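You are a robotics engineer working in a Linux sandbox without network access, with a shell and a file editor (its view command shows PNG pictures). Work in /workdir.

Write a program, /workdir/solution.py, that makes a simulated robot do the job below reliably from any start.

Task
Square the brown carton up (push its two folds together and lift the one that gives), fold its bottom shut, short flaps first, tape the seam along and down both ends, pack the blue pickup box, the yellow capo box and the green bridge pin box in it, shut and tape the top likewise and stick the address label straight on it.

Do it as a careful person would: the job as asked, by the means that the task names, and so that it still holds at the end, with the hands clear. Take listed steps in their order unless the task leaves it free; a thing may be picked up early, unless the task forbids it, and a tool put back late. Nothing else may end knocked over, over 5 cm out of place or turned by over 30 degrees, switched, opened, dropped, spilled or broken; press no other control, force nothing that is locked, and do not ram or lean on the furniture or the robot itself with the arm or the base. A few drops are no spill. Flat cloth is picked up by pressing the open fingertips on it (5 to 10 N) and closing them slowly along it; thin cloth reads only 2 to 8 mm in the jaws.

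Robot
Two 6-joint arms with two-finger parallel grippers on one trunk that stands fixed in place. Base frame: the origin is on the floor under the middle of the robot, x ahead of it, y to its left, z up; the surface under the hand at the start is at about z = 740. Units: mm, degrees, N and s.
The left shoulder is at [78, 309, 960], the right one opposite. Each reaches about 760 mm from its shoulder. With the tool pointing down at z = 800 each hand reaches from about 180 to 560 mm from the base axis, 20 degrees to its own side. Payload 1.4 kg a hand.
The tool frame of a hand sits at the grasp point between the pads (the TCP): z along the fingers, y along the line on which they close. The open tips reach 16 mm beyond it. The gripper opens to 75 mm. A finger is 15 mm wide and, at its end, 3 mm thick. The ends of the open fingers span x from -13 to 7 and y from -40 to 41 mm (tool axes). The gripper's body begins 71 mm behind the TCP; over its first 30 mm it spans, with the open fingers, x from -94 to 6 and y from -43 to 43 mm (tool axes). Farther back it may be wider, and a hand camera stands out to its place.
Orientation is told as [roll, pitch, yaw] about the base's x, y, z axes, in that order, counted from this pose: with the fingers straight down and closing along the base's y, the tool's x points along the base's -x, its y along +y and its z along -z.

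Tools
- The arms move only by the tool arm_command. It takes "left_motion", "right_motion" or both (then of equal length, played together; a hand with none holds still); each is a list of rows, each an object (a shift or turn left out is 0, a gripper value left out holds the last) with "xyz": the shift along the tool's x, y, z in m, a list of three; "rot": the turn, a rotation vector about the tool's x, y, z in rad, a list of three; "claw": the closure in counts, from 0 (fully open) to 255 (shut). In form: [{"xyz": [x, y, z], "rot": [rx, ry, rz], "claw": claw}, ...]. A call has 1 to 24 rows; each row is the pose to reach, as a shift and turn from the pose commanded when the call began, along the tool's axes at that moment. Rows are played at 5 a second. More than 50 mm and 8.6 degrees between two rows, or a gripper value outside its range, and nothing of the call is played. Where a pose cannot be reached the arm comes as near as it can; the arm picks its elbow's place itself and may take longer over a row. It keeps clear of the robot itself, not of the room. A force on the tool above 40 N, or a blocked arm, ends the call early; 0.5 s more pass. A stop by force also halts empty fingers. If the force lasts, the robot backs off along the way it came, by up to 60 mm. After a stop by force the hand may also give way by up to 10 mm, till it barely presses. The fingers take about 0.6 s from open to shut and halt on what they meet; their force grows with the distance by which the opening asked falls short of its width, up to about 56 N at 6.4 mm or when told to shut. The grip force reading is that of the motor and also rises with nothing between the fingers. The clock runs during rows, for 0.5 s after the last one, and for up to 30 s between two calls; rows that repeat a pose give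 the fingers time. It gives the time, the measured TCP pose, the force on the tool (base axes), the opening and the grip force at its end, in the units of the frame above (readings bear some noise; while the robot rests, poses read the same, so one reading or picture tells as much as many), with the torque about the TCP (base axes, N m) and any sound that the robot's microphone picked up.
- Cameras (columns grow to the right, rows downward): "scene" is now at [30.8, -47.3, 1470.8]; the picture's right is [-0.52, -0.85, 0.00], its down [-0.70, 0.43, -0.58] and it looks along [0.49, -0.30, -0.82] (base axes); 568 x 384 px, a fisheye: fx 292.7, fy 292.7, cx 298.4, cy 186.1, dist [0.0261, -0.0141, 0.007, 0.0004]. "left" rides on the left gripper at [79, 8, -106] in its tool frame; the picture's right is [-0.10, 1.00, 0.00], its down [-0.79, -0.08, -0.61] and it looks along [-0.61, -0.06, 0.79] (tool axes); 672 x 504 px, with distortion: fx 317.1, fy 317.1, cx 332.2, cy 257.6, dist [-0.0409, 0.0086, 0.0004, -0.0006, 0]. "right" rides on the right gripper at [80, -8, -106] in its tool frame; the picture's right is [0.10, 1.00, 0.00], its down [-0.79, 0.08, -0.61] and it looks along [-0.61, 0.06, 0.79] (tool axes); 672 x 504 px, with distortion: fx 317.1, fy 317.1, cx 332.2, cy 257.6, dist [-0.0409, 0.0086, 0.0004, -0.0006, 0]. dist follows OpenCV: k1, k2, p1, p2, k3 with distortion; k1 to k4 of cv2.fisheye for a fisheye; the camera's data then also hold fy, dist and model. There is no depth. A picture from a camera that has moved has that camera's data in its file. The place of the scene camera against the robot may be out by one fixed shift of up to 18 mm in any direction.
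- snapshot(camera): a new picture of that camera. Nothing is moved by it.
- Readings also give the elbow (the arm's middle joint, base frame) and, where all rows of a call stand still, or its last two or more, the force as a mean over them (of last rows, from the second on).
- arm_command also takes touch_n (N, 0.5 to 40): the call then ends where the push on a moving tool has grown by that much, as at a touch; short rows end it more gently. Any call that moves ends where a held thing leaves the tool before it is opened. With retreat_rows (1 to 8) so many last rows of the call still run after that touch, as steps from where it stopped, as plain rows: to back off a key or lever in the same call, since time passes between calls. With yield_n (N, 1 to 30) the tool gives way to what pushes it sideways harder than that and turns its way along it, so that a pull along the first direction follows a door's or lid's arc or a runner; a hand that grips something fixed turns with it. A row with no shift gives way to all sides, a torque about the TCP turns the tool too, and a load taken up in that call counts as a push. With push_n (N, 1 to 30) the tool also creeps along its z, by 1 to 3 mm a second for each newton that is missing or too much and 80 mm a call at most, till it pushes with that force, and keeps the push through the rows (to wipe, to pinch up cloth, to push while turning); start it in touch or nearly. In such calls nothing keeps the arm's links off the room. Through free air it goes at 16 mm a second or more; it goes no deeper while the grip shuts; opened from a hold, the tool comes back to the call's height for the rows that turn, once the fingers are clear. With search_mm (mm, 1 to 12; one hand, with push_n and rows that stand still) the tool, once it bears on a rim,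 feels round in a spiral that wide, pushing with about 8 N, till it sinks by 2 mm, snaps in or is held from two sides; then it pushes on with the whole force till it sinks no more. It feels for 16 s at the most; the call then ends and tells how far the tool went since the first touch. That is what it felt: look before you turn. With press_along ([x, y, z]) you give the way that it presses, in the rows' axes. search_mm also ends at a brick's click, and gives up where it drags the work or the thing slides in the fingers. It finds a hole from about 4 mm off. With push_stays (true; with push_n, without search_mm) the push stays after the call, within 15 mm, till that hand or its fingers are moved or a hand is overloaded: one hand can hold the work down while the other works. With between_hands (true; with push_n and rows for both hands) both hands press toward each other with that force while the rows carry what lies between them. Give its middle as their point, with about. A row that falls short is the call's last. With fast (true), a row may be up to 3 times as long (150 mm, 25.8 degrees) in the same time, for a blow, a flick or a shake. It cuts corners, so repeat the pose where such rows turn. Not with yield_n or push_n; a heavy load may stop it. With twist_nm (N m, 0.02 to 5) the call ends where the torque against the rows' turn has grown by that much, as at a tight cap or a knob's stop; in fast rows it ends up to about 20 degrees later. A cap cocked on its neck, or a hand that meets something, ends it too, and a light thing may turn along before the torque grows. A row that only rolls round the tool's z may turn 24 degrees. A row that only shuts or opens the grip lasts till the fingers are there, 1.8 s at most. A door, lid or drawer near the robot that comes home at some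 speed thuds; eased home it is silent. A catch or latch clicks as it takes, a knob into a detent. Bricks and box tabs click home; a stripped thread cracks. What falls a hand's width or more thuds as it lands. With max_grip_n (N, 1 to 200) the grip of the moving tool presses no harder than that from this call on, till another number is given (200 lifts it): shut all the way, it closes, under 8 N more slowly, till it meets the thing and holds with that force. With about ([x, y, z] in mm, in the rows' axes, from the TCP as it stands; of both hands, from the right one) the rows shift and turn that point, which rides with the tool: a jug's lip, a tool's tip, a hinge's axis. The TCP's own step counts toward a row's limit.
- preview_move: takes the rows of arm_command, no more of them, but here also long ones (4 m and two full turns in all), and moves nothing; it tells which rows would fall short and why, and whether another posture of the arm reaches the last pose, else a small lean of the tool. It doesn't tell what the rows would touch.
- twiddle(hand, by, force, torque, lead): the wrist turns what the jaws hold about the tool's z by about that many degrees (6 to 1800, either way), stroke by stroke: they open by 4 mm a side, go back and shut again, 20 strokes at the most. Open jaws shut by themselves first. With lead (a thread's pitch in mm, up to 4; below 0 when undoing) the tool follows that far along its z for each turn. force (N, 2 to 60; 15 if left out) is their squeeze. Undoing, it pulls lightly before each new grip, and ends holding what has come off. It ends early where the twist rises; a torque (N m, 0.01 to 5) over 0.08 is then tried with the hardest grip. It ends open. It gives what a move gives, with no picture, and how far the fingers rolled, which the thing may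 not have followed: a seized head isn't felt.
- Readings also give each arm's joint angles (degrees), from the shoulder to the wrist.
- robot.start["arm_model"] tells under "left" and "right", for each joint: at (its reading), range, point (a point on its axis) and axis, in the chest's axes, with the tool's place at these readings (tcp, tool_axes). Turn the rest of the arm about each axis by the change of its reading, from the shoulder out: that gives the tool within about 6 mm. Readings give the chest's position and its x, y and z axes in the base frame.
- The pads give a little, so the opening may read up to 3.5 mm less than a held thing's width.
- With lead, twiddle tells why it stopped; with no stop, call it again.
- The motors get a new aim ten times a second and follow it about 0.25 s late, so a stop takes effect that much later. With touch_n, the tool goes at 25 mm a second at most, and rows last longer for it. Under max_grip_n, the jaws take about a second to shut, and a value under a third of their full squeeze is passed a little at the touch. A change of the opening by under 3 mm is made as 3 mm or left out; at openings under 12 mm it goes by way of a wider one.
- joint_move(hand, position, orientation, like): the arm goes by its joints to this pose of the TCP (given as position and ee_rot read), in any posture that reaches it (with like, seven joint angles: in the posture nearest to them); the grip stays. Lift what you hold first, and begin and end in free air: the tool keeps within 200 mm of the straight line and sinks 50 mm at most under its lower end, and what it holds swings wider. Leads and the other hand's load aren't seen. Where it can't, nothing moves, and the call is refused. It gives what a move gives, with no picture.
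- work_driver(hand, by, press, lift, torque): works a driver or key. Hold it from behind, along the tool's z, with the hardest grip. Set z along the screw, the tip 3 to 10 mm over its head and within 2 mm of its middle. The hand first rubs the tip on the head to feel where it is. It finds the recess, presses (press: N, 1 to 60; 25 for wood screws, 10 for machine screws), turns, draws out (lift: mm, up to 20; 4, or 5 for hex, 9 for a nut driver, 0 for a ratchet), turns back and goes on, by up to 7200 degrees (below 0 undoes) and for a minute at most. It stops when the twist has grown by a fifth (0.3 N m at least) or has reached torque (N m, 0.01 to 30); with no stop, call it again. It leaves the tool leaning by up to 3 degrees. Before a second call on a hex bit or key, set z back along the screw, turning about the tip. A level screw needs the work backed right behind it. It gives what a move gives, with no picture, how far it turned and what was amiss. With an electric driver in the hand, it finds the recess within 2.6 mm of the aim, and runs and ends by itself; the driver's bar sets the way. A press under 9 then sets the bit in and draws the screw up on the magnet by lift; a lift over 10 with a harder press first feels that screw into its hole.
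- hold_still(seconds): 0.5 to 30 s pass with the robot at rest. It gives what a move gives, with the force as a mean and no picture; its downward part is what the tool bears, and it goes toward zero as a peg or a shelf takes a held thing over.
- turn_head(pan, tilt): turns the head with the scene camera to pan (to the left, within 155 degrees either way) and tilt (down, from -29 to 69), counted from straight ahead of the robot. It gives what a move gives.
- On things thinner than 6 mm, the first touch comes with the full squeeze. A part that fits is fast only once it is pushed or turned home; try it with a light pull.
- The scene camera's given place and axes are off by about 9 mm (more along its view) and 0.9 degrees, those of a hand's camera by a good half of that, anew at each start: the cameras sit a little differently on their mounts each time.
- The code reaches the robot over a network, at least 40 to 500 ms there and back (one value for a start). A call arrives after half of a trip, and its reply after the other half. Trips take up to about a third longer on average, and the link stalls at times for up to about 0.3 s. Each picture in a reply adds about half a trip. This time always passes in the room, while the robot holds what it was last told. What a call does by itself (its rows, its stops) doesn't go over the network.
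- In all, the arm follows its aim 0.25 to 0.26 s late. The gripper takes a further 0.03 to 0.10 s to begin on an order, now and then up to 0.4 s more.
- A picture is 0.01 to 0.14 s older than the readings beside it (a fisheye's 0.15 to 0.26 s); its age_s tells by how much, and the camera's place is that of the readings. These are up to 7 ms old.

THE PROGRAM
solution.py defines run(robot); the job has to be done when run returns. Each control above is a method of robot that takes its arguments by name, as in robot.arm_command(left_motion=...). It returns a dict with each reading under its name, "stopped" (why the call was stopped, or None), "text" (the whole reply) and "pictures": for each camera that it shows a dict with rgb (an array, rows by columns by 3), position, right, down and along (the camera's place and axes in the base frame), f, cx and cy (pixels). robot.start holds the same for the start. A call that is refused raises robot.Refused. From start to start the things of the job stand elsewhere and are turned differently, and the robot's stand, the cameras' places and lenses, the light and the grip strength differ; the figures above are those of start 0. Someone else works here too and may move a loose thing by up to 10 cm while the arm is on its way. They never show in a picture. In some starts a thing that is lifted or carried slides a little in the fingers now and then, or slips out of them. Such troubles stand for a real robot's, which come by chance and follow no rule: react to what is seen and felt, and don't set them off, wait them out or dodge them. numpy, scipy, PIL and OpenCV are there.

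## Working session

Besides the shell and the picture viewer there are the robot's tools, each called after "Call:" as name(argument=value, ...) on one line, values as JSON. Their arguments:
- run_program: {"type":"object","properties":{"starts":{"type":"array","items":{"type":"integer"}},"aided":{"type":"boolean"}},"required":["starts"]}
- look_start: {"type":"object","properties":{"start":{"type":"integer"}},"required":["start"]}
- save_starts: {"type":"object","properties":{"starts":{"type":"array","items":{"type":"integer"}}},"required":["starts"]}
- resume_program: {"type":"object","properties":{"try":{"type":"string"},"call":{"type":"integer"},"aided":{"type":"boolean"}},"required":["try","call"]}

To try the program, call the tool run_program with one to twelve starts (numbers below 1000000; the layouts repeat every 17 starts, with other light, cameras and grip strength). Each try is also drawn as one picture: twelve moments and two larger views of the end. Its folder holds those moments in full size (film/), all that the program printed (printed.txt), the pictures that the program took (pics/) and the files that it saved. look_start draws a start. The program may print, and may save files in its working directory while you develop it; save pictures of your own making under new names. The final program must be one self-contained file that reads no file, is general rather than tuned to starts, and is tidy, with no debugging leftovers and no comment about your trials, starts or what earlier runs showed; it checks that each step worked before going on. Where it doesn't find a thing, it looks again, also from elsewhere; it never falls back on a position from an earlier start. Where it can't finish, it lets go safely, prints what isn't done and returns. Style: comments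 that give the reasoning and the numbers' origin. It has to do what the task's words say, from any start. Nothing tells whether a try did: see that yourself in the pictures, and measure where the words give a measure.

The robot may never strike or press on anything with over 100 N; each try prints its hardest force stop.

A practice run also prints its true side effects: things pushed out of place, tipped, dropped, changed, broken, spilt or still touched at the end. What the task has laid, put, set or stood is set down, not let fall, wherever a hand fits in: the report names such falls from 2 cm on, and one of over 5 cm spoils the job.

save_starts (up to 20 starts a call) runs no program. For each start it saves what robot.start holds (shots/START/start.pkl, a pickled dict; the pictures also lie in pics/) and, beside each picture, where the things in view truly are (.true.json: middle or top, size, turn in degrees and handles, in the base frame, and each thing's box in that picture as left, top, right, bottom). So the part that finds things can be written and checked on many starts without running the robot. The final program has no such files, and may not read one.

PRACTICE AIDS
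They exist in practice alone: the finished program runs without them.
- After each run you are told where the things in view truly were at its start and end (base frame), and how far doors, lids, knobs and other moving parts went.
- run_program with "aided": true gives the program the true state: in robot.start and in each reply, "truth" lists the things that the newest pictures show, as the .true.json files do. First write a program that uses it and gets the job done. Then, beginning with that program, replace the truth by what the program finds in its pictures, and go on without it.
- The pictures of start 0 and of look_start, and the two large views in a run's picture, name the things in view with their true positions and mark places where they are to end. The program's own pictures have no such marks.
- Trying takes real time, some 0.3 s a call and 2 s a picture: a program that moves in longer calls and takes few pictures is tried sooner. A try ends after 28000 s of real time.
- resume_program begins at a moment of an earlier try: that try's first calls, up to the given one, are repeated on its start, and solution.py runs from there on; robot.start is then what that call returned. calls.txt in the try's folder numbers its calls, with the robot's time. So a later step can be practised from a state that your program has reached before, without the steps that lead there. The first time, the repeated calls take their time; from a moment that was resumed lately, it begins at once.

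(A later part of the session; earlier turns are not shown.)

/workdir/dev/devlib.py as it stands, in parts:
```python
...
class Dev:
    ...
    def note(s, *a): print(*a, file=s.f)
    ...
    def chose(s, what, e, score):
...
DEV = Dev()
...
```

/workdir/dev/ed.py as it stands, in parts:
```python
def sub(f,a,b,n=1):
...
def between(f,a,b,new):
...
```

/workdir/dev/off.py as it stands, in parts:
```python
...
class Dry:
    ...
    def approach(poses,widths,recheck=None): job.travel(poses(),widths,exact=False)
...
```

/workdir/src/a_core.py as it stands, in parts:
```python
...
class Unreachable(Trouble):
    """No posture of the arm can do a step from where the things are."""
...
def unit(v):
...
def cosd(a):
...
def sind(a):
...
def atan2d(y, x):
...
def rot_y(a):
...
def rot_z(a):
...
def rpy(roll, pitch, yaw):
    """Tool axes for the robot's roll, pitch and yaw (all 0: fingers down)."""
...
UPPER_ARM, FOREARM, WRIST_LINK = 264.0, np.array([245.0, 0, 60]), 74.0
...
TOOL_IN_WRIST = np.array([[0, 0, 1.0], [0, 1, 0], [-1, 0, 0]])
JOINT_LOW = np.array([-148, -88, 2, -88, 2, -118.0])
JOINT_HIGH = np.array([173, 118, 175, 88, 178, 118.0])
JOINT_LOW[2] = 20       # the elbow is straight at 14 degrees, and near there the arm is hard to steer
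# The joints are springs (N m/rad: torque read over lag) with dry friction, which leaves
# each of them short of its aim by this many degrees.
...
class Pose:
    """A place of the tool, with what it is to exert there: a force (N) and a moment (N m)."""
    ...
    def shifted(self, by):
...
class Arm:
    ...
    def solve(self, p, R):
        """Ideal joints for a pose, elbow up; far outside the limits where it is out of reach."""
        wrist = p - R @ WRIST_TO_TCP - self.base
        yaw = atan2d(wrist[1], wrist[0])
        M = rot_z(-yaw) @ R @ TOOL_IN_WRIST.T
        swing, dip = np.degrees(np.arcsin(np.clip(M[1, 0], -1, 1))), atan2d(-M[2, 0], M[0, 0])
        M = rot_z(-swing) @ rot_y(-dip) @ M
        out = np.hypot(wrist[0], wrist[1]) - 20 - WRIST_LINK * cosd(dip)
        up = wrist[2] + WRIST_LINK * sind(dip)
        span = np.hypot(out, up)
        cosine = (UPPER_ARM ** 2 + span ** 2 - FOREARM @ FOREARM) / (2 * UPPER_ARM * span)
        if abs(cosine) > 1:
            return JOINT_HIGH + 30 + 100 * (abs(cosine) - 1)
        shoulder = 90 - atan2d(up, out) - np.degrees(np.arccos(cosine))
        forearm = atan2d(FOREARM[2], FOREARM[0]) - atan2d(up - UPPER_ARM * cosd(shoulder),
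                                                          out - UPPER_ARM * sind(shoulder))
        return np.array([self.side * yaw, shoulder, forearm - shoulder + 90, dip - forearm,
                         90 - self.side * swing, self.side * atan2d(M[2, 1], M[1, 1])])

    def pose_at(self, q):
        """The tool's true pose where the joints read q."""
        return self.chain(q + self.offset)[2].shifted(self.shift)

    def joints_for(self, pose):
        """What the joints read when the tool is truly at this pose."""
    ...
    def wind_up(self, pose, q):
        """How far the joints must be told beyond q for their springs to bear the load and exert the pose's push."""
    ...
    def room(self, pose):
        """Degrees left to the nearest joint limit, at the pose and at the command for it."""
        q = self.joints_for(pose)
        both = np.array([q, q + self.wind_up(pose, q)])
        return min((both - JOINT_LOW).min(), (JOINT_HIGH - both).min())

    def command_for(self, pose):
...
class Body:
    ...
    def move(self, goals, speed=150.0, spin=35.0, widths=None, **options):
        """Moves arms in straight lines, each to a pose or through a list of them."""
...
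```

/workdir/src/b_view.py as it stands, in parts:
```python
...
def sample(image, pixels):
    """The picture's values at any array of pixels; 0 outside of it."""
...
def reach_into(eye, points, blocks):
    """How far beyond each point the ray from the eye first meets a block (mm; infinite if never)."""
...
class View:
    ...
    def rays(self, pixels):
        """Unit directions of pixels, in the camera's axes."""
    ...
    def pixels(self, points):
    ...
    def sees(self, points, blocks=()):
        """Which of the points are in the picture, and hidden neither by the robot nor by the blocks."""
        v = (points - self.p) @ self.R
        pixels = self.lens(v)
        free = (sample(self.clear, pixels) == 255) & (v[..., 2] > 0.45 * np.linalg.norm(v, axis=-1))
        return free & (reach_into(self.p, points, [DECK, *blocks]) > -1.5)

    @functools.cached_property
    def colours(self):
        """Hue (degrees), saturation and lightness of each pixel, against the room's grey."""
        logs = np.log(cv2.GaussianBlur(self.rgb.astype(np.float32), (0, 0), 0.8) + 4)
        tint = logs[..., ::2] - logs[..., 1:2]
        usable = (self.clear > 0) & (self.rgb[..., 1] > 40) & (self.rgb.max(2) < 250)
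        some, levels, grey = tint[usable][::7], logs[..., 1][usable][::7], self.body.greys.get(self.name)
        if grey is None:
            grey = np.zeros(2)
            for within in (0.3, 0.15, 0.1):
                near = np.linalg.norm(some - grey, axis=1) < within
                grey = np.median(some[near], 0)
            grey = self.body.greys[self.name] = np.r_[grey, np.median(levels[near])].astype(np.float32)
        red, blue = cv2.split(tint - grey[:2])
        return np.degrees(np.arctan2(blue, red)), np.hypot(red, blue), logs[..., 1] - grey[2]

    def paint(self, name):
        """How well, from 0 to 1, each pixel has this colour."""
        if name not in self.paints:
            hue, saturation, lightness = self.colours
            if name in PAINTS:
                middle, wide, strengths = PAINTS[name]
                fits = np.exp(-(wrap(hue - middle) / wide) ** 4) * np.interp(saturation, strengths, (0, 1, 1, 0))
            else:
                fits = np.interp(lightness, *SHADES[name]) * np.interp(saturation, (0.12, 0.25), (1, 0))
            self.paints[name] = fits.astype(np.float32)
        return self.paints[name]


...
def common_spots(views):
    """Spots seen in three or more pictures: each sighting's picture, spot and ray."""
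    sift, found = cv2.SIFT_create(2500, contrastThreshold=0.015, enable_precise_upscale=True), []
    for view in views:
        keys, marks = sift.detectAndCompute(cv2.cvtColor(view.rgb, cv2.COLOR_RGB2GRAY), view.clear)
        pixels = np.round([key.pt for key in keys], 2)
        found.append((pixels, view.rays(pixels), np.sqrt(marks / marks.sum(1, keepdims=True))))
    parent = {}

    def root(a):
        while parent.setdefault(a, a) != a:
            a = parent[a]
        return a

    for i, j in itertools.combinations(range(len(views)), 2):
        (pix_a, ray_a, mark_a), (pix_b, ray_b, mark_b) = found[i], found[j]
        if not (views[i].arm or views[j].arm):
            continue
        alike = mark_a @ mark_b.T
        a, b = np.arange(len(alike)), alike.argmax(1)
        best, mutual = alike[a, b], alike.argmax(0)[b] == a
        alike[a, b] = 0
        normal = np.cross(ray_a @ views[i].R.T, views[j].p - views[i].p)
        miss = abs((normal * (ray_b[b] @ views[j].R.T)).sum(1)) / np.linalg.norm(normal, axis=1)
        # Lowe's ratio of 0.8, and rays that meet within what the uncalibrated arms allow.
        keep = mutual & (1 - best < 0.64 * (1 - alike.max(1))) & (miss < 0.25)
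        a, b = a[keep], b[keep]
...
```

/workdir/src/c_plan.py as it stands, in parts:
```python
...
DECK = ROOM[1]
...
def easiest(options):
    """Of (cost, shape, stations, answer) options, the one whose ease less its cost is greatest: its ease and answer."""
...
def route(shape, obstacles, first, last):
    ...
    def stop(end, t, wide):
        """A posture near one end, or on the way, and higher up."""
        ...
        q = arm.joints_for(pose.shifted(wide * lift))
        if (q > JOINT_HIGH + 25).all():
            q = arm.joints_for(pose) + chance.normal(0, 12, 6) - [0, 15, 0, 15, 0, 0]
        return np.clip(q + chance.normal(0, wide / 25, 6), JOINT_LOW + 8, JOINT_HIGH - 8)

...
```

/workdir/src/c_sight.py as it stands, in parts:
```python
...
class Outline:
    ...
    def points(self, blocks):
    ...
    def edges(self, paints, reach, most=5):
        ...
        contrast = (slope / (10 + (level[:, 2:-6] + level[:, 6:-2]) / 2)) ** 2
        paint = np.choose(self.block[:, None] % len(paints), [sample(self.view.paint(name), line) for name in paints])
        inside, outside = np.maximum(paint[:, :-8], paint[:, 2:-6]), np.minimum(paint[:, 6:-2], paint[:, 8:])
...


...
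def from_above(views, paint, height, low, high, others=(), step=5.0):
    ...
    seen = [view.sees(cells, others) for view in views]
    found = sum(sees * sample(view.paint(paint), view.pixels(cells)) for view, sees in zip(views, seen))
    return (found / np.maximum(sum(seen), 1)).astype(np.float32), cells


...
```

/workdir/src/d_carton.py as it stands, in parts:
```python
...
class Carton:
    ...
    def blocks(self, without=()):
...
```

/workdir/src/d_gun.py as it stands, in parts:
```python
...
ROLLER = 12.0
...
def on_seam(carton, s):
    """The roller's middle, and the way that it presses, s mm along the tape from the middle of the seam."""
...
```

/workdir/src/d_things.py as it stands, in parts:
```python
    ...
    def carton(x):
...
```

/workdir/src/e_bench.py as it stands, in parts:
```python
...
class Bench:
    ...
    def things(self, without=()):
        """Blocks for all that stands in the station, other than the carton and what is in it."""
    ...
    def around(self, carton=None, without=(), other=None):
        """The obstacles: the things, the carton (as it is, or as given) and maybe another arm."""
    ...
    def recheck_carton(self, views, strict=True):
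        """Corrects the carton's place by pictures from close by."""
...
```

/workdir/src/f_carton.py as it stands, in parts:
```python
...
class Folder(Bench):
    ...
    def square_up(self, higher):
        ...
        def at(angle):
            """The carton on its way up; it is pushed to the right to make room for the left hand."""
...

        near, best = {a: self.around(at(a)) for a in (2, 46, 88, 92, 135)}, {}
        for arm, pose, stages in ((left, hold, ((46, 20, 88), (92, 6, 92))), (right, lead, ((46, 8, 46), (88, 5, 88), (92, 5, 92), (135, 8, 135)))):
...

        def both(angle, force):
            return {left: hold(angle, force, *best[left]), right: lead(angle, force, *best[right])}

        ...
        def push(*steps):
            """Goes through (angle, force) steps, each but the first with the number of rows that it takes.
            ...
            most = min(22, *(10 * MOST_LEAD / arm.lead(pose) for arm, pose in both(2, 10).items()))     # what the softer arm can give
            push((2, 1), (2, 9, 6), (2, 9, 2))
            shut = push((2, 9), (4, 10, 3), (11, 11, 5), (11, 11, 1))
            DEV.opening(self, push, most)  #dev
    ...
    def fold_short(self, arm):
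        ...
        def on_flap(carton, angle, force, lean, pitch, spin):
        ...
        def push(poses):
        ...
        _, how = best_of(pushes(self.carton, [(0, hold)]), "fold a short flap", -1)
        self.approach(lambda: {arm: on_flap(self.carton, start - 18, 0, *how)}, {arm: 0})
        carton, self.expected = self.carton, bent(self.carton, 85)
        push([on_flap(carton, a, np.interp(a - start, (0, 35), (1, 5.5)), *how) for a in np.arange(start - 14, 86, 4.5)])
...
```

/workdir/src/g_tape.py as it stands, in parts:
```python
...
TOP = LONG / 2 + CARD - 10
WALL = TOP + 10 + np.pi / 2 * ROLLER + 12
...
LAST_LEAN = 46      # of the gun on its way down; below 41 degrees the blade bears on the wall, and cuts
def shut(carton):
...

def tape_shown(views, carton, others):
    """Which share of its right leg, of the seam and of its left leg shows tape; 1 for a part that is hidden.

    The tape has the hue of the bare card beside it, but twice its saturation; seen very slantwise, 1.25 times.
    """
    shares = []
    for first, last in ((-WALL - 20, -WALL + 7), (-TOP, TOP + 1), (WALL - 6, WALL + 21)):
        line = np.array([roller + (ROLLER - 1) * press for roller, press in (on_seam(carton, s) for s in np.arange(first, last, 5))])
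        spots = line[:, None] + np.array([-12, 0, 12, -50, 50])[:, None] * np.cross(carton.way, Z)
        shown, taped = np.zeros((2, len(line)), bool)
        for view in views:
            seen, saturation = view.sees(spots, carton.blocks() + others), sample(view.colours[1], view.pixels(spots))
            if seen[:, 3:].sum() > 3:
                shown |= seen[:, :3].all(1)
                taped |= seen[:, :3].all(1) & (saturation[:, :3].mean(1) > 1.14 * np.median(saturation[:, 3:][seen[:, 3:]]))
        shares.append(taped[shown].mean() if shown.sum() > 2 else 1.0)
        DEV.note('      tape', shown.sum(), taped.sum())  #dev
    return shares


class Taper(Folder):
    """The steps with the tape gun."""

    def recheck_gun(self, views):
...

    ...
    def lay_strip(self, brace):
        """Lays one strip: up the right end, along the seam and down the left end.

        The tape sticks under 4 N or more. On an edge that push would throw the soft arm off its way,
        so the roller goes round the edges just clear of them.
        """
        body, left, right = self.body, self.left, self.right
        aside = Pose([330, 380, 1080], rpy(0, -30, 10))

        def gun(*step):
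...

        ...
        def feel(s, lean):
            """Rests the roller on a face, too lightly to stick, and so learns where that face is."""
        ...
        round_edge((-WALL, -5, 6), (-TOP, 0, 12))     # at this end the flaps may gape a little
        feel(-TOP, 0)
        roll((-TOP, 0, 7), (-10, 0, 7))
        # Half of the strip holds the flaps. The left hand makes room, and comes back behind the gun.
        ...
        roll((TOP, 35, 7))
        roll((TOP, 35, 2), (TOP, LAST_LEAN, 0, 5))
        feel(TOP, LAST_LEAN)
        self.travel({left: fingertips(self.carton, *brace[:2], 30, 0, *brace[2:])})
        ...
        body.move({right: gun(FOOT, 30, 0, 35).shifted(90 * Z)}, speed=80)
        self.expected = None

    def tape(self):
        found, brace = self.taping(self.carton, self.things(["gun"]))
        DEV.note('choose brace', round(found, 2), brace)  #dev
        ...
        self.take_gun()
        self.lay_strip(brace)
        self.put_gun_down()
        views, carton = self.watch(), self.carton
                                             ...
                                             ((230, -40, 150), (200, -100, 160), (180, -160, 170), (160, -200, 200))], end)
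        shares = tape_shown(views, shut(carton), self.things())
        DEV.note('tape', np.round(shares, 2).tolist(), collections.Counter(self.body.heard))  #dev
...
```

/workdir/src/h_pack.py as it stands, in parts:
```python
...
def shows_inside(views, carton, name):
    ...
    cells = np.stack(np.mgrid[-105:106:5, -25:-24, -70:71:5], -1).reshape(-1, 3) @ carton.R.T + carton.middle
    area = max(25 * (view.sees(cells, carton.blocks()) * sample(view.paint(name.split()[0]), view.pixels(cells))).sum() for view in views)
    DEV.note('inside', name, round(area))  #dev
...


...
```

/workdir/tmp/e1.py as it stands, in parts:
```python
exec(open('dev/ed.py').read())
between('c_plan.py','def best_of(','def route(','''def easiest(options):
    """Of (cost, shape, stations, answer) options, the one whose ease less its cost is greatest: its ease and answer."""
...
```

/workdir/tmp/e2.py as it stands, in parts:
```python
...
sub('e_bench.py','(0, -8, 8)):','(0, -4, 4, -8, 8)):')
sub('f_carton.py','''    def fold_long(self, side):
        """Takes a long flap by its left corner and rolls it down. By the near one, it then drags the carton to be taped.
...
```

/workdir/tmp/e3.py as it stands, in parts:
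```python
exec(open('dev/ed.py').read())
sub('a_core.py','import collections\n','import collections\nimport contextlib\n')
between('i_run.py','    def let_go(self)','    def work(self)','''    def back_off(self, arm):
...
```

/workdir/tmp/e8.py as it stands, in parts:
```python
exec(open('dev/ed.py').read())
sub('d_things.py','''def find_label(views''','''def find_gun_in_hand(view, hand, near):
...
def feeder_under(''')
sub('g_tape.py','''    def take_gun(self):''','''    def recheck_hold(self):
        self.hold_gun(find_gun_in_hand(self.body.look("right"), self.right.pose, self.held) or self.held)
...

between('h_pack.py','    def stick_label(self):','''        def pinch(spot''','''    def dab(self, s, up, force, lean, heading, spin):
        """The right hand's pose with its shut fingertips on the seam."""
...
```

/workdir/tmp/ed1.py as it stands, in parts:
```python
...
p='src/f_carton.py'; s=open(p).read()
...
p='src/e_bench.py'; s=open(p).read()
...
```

View /workdir/tmp/m.png

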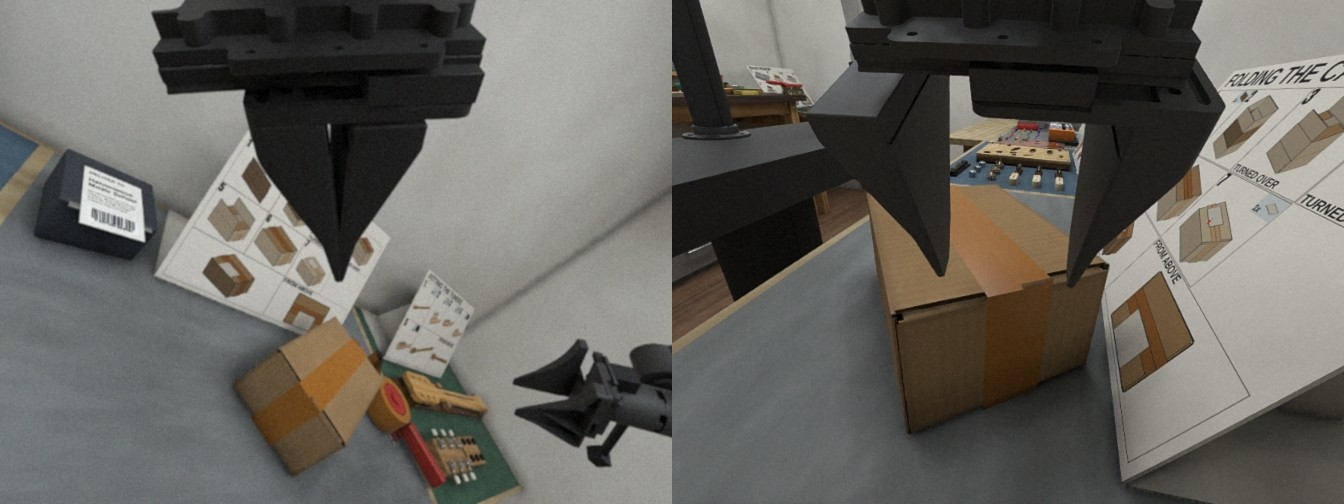

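```bash
cd /workdir; cat > /tmp/e.py <<'E'
exec(open('dev/ed.py').read())
# --- reach
sub('a_core.py','''JOINT_LOW = np.array([-148, -88, 2, -88, 2, -118.0])
JOINT_HIGH = np.array([173, 118, 175, 88, 178, 118.0])
JOINT_LOW[2] = 20       # the elbow is straight at 14 degrees, and near there the arm is hard to steer
''','''JOINT_LOW = np.array([-148, -88, 20, -88, 2, -118.0])      # the elbow is straight at 14 degrees, and hard to steer there
JOINT_HIGH = np.array([173, 118, 175, 88, 178, 118.0])
STRETCH = 515.5     # from the shoulder to the wrist, with the elbow at 20 degrees
''')
sub('a_core.py','''        """Ideal joints for a pose, elbow up; far outside the limits where it is out of reach."""''',
'''        """Ideal joints for a pose, elbow up. For each 4 mm that it is out of reach, the elbow is a degree past its limit."""''')
between('a_core.py','''        span = np.hypot(out, up)
''','''
    def pose_at''','''        span, rise = np.clip(np.hypot(out, up), 20, STRETCH), atan2d(up, out)
        shoulder = 90 - rise - np.degrees(np.arccos((UPPER_ARM ** 2 + span ** 2 - FOREARM @ FOREARM) / (2 * UPPER_ARM * span)))
        forearm = atan2d(FOREARM[2], FOREARM[0]) - atan2d(span * sind(rise) - UPPER_ARM * cosd(shoulder),
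                                                          span * cosd(rise) - UPPER_ARM * sind(shoulder))
        return np.array([self.side * yaw, shoulder, forearm - shoulder + 90 - (np.hypot(out, up) - span) / 4, dip - forearm,
                         90 - self.side * swing, self.side * atan2d(M[2, 1], M[1, 1])])
''')
sub('a_core.py','''        """Degrees left to the nearest joint limit, at the pose and at the command for it."""
        q = self.joints_for(pose)
        both = np.array([q, q + self.wind_up(pose, q)])
        return min((both - JOINT_LOW).min(), (JOINT_HIGH - both).min())
''','''        """Degrees left to the nearest joint limit, at the pose and at the command for it; or millimetres to full stretch."""
        q = self.joints_for(pose)
        both = np.array([q, q + self.wind_up(pose, q)])
        reach = STRETCH * (1 - cosd((max(both[:, 2].min(), JOINT_LOW[2]) - 14) / 2) / cosd(3))
        return min((both - JOINT_LOW).min(), (JOINT_HIGH - both).min(), reach)
''')
sub('c_plan.py','''        if (q > JOINT_HIGH + 25).all():
            q = arm.joints_for(pose) + chance.normal(0, 12, 6) - [0, 15, 0, 15, 0, 0]
''','')
# --- memory
sub('b_view.py','''        return free & (reach_into(self.p, points, [DECK, *blocks]) > -1.5)
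''','''        free[free] = reach_into(self.p, points[free], [DECK, *blocks]) > -1.5
        return free
''')
sub('b_view.py','''        return np.degrees(np.arctan2(blue, red)), np.hypot(red, blue), logs[..., 1] - grey[2]

    def paint(self, name):
        """How well, from 0 to 1, each pixel has this colour."""
        if name not in self.paints:
            hue, saturation, lightness = self.colours
''','''        return np.array([np.degrees(np.arctan2(blue, red)), np.hypot(red, blue), logs[..., 1] - grey[2]], np.float16)

    def paint(self, name, pixels):
        """How well, from 0 to 1, the pixels have this colour."""
        if name not in self.paints:
            hue, saturation, lightness = self.colours.astype(np.float32)
''')
sub('b_view.py','''            self.paints[name] = fits.astype(np.float32)
        return self.paints[name]
''','''            self.paints[name] = np.round(255 * fits).astype(np.uint8)
        return sample(self.paints[name], pixels) / np.float32(255)
''')
sub('c_sight.py','sample(self.view.paint(name), line)','self.view.paint(name, line)')
sub('c_sight.py','sample(view.paint(paint), view.pixels(cells))','view.paint(paint, view.pixels(cells))')
sub('h_pack.py','sample(view.paint(name.split()[0]), view.pixels(cells))','view.paint(name.split()[0], view.pixels(cells))')
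sub('b_view.py','''        pixels = np.round([key.pt for key in keys], 2)
        found.append((pixels, view.rays(pixels), np.sqrt(marks / marks.sum(1, keepdims=True))))
''','''        pixels = np.round([key.pt for key in keys], 2)
        found.append(len(keys) > 15 and (pixels, view.rays(pixels), np.sqrt(marks / marks.sum(1, keepdims=True))))
''')
sub('b_view.py','''        (pix_a, ray_a, mark_a), (pix_b, ray_b, mark_b) = found[i], found[j]
        if not (views[i].arm or views[j].arm):
            continue
''','''        if not (found[i] and found[j]):
            continue
        (pix_a, ray_a, mark_a), (pix_b, ray_b, mark_b) = found[i], found[j]
''')
# --- tape check
between('g_tape.py','def tape_shown(','''

class Taper''','''def tape_shown(views, carton, others):
    """Which share of its right leg, of the seam and of its left leg shows tape; None for a part that is hidden.

    The tape has the hue of the bare card beside it, but twice its saturation; at 70 degrees from
    straight on, 1.25 times, and beyond that its sheen hides it.
    """
    shares = []
    for first, last in ((-WALL - 20, -WALL + 7), (-TOP, TOP + 1), (WALL - 6, WALL + 21)):
        roller, press = np.array([on_seam(carton, s) for s in np.arange(first, last, 5)]).transpose(1, 0, 2)
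        spots = (roller + (ROLLER - 1) * press)[:, None] + np.array([-12, 0, 12, -50, 50])[:, None] * np.cross(carton.way, Z)
        shown, taped = np.zeros((2, len(spots)), bool)
        for view in views:
            seen, saturation = view.sees(spots, carton.blocks() + others), sample(view.colours[1].astype(np.float32), view.pixels(spots))
            if seen[:, 3:].sum() > 3:
                taped |= seen[:, :3].all(1) & (saturation[:, :3].mean(1) > 1.14 * np.median(saturation[:, 3:][seen[:, 3:]]))
                shown |= taped | seen[:, :3].all(1) & (unit(spots.mean((0, 1)) - view.p) @ press[0] > cosd(68))
        shares.append(taped[shown].mean() if shown.sum() > 2 else None)
        DEV.note('      tape', shown.sum(), taped.sum())  #dev
    return shares
''')
sub('g_tape.py','''        The tape sticks under 4 N or more. On an edge that push would throw the soft arm off its way,
        so the roller goes round the edges just clear of them.
        """
        body, left, right = self.body, self.left, self.right
        aside = Pose([330, 380, 1080], rpy(0, -30, 10))
''','''        The tape sticks under 4 N or more. On an edge that push would throw the soft arm off its way,
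        so the roller goes round the edges just clear of them. Tells for each part if the tape was heard to come off the roll.
        """
        body, left, right = self.body, self.left, self.right
        aside, marks = Pose([330, 380, 1080], rpy(0, -30, 10)), [len(body.heard)]
''')
sub('g_tape.py','''        feel(-TOP, 0)
''','''        marks.append(len(body.heard))
        feel(-TOP, 0)
''')
sub('g_tape.py','''        roll((TOP, 35, 2), (TOP, LAST_LEAN, 0, 5))
''','''        marks.append(len(body.heard))
        roll((TOP, 35, 2), (TOP, LAST_LEAN, 0, 5))
''')
sub('g_tape.py','''        self.expected = None

    def tape(self):''','''        self.expected = None
        return ["rip" in body.heard[first:last] for first, last in zip(marks, [*marks[1:], None])]

    def tape(self):''')
sub('g_tape.py','        self.lay_strip(brace)\n','        heard = self.lay_strip(brace)\n')
between('g_tape.py','''        shares = tape_shown(views''',None,'''        shares = [sound if share is None else share for share, sound in zip(tape_shown(views, shut(carton), self.things()), heard)]
        DEV.note('tape', np.round(shares, 2).tolist(), heard, collections.Counter(self.body.heard))  #dev
        if min(shares) > 0.7 and min(carton.flaps[side, carton.upper_end] for side in ("front", "back")) > 58:     # a loose one is at 45
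            self.taped.add(carton.upper_end)
            self.carton = shut(carton)
''')
# --- squaring
sub('f_carton.py','''            push((2, 1), (2, 9, 6), (2, 9, 2))
''','''            # Pressed on the table, the right fingers would stick and then leap; so they skim up to their fold.
            skimming = both(2, 0)[right].shifted((right.pose.p[2] + 0.5 - both(2, 0)[right].p[2]) * Z)
            body.move({right: [skimming.shifted(out * u) for out in (5, -5)]}, speed=10)
            push((2, 3), (2, 9, 5), (2, 9, 2))
''')
between('f_carton.py','''        near, best = {a: self.around(at(a))''','''
        def both(angle''','''        def ways(y):
            """The ease of the worse hand, and each hand's way to push, so far from the middle of the folds."""
            found = {}
            for arm, pose, stages in ((left, hold, ((46, 20, 88), (92, 6, 92))), (right, lead, ((46, 8, 46), (88, 5, 88), (92, 5, 92), (135, 8, 135)))):
                shape, options = self.shape(arm, 9 * (arm is right)), []
                # Yawed outward and pitched forward, a fingertip leads with its near corner, which is the lower one.
                for roll, pitch, yaw in itertools.product((28, 33, 38, 43), (0, 8, 16, 24), (8, 18, 28, 38)):
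                    way = (y, roll, level @ rot_z(90 - arm.side * yaw) @ rot_y(-pitch))
                    stations = [(pose(start, 0, *way).shifted(8 * arm.side * u + 25 * Z), near[2]), (pose(start, 20, *way), near[2])]
                    stations += [(pose(angle, force, *way), near[state]) for angle, force, state in stages]
                    options.append((pitch / 100 + yaw / 150 + abs(roll - 40) / 50, shape, stations, way))
                found[arm] = easiest(options)
                DEV.chose(f'push the {arm.name} fold', found[arm][0], 0)  #dev
            return min(found[left][0], found[right][0]), {arm: way for arm, (_, way) in found.items()}

        near, room = {a: self.around(at(a)) for a in (2, 46, 88, 92, 135)}, -np.inf
        for y in (0, -25, 25, -42, 42):
            if room < 0.4:
                room, best = max(ways(y), *[(room, best)] if y else [(room, None)], key=lambda found: found[0])
        if room < -0.5:
            raise Unreachable("no way to push the folds")
''')
sub('f_carton.py','''        near, room = {a: self.around(at(a)) for a in (2, 46, 88, 92, 135)}, -np.inf
        for y in (0, -25, 25, -42, 42):
            if room < 0.4:
                room, best = max(ways(y), *[(room, best)] if y else [(room, None)], key=lambda found: found[0])
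''','''        near, room, best = {a: self.around(at(a)) for a in (2, 46, 88, 92, 135)}, -np.inf, None
        for y in (0, -25, 25, -42, 42):
            if room < 0.4:
                room, best = max((room, best), ways(y), key=lambda found: found[0])
''')
sub('f_carton.py','''        self.approach(lambda: {arm: on_flap(self.carton, start - 18, 0, *how)}, {arm: 0})
''','''        self.approach(lambda: {arm: on_flap(self.carton, start - 18, 0, *how)}, {arm: 0}, lambda views: self.recheck_carton(views, False))
''')
E
python3 /tmp/e.py; dev/py tmp/mem.py 2>&1 | tail -7 | cut -c1-150; cat dev/dryall.sh; grep -h "^dry \(left\|right\)" tmp/dry*.txt /dev/null -H | cut -c1-90
```

```text
calib peak 213 now 155 MB 5 s
('carton', np.float64(0.94)) peak 240 now 238 MB 8 s
('box', 'blue pickup box') peak 263 now 244 MB 10 s
('box', 'yellow capo box') peak 266 now 249 MB 12 s
('box', 'green bridge pin box') peak 272 now 244 MB 13 s
('gun', array([ 543.3, -398.3,   -2.5,    5.6])) peak 323 now 242 MB 17 s
('label', array([ 697.5,  172.5, -105.3,    1.3])) peak 323 now 259 MB 18 s
export OMP_NUM_THREADS=1 OPENBLAS_NUM_THREADS=1; cd /workdir
(timeout 570 dev/py tmp/dry.py 0 1 2 3 4 5 6 7 16 > tmp/d0.txt 2>&1 & timeout 570 dev/py tmp/dry.py 8 9 10 11 12 13 14 15 > tmp/d1.txt 2>&1; wait); cat tmp/d0.txt tmp/d1.txt | grep -v letting | paste -s -d,
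for n in $(seq 0 16); do grep -B1 TROUBLE tmp/dry$n.txt | grep -v '^--' | head -2 | sed "s/^/$n: /" | cut -c1-200; done
tmp/dry0.txt:dry right (-20, 0, 0) [250.7   5.3 767.1]
tmp/dry0.txt:dry left (-30, 0, 180) [332.   -3.1 768.3]
tmp/dry1.txt:dry right (0, 8, 0) [360.  -10.  780.4]
tmp/dry1.txt:dry left (-20, 0, 180) [314.5 -10.  766.8]
tmp/dry10.txt:dry left (-20, 0, 180) [392.5 -10.  770.2]
tmp/dry10.txt:dry left (-50, -16, -26) [387.   -4.6 762.8]
tmp/dry11.txt:dry left (-10, 0, 180) [320.2 -10.  768.1]
tmp/dry12.txt:dry left (0, 0, 180) [348. -10. 779.]
tmp/dry12.txt:dry left (0, 0, 0) [348.  -10.  770.6]
tmp/dry12.txt:dry left (-20, 16, 180) [342.5 -10.  766.8]
tmp/dry13.txt:dry left (0, 0, 180) [443.   70.  768.9]
tmp/dry13.txt:dry left (0, 0, 0) [343.  -10.  779.7]
tmp/dry13.txt:dry right (40, 0, 180) [334.1  -4.9 766.5]
tmp/dry14.txt:dry left (0, 0, 180) [343.   90.  770.3]
tmp/dry14.txt:dry left (-30, 0, 0) [327.   -3.1 764.6]
tmp/dry15.txt:dry left (0, 0, 0) [338.   70.  779.5]
tmp/dry15.txt:dry left (0, 0, 180) [438.   90.  770.3]
tmp/dry15.txt:dry left (0, 0, 180) [338.  -10.  770.3]
tmp/dry15.txt:dry left (0, 8, 180) [338.  -10.  767.1]
tmp/dry16.txt:dry left (0, 0, 180) [343.  -10.  778.9]
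tmp/dry16.txt:dry left (0, 0, 180) [343. -10. 769.]
tmp/dry2.txt:dry left (0, 0, 0) [353.  -10.  778.9]
tmp/dry2.txt:dry left (0, 0, 180) [353.  -10.  770.3]
tmp/dry2.txt:dry left (-30, 0, 180) [345.  -10.  765.1]
tmp/dry3.txt:dry left (0, 0, 0) [320.  -10.  780.6]
tmp/dry3.txt:dry left (0, 0, 180) [320.  -10.  770.4]
tmp/dry3.txt:dry left (-40, 16, 180) [325.1  -1.1 764.1]
tmp/dry4.txt:dry left (0, 0, 180) [328.  -10.  778.8]
tmp/dry4.txt:dry left (0, 0, 0) [328.  -10.  771.6]
tmp/dry4.txt:dry left (0, 0, 180) [328.  -10.  767.4]
tmp/dry5.txt:dry left (0, 0, 180) [323.  -10.  779.6]
tmp/dry5.txt:dry left (0, 0, 0) [323.  -10.  771.3]
tmp/dry5.txt:dry left (-20, 0, 180) [317.5 -10.  766.6]
tmp/dry6.txt:dry left (0, 0, 180) [333.  -10.  779.2]
tmp/dry6.txt:dry left (0, 0, 0) [333.  -10.  770.1]
tmp/dry6.txt:dry left (0, 0, 0) [333.  -10.  769.3]
tmp/dry7.txt:dry left (0, 0, 180) [408.   30.  780.4]
tmp/dry7.txt:dry left (-10, 0, 0) [406.6  12.4 770.1]
tmp/dry7.txt:dry right (-40, -16, 0) [399.1  -4.9 763.1]
tmp/dry8.txt:dry left (0, 0, 180) [300.   50.  780.1]
tmp/dry8.txt:dry right (0, 0, 0) [260.  -30.  768.3]
tmp/dry8.txt:dry left (0, 0, 180) [320.  30. 770.]
tmp/dry9.txt:dry right (20, -16, 180) [317.3  -5.3 778.3]
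tmp/dry9.txt:dry left (0, 0, 180) [320.  -10.  768.2]
```

```bash
cd /workdir && ls && wc -l src/*.py
```

```text
bak
dev
pics
runs
shots
solution.py
src
src_old
start0
tmp
   374 src/a_core.py
   290 src/b_view.py
   179 src/c_plan.py
   165 src/c_sight.py
    99 src/d_carton.py
    57 src/d_gun.py
   221 src/d_things.py
   220 src/e_bench.py
   417 src/f_carton.py
   298 src/g_tape.py
   280 src/h_pack.py
   150 src/i_run.py
  2750 total
```

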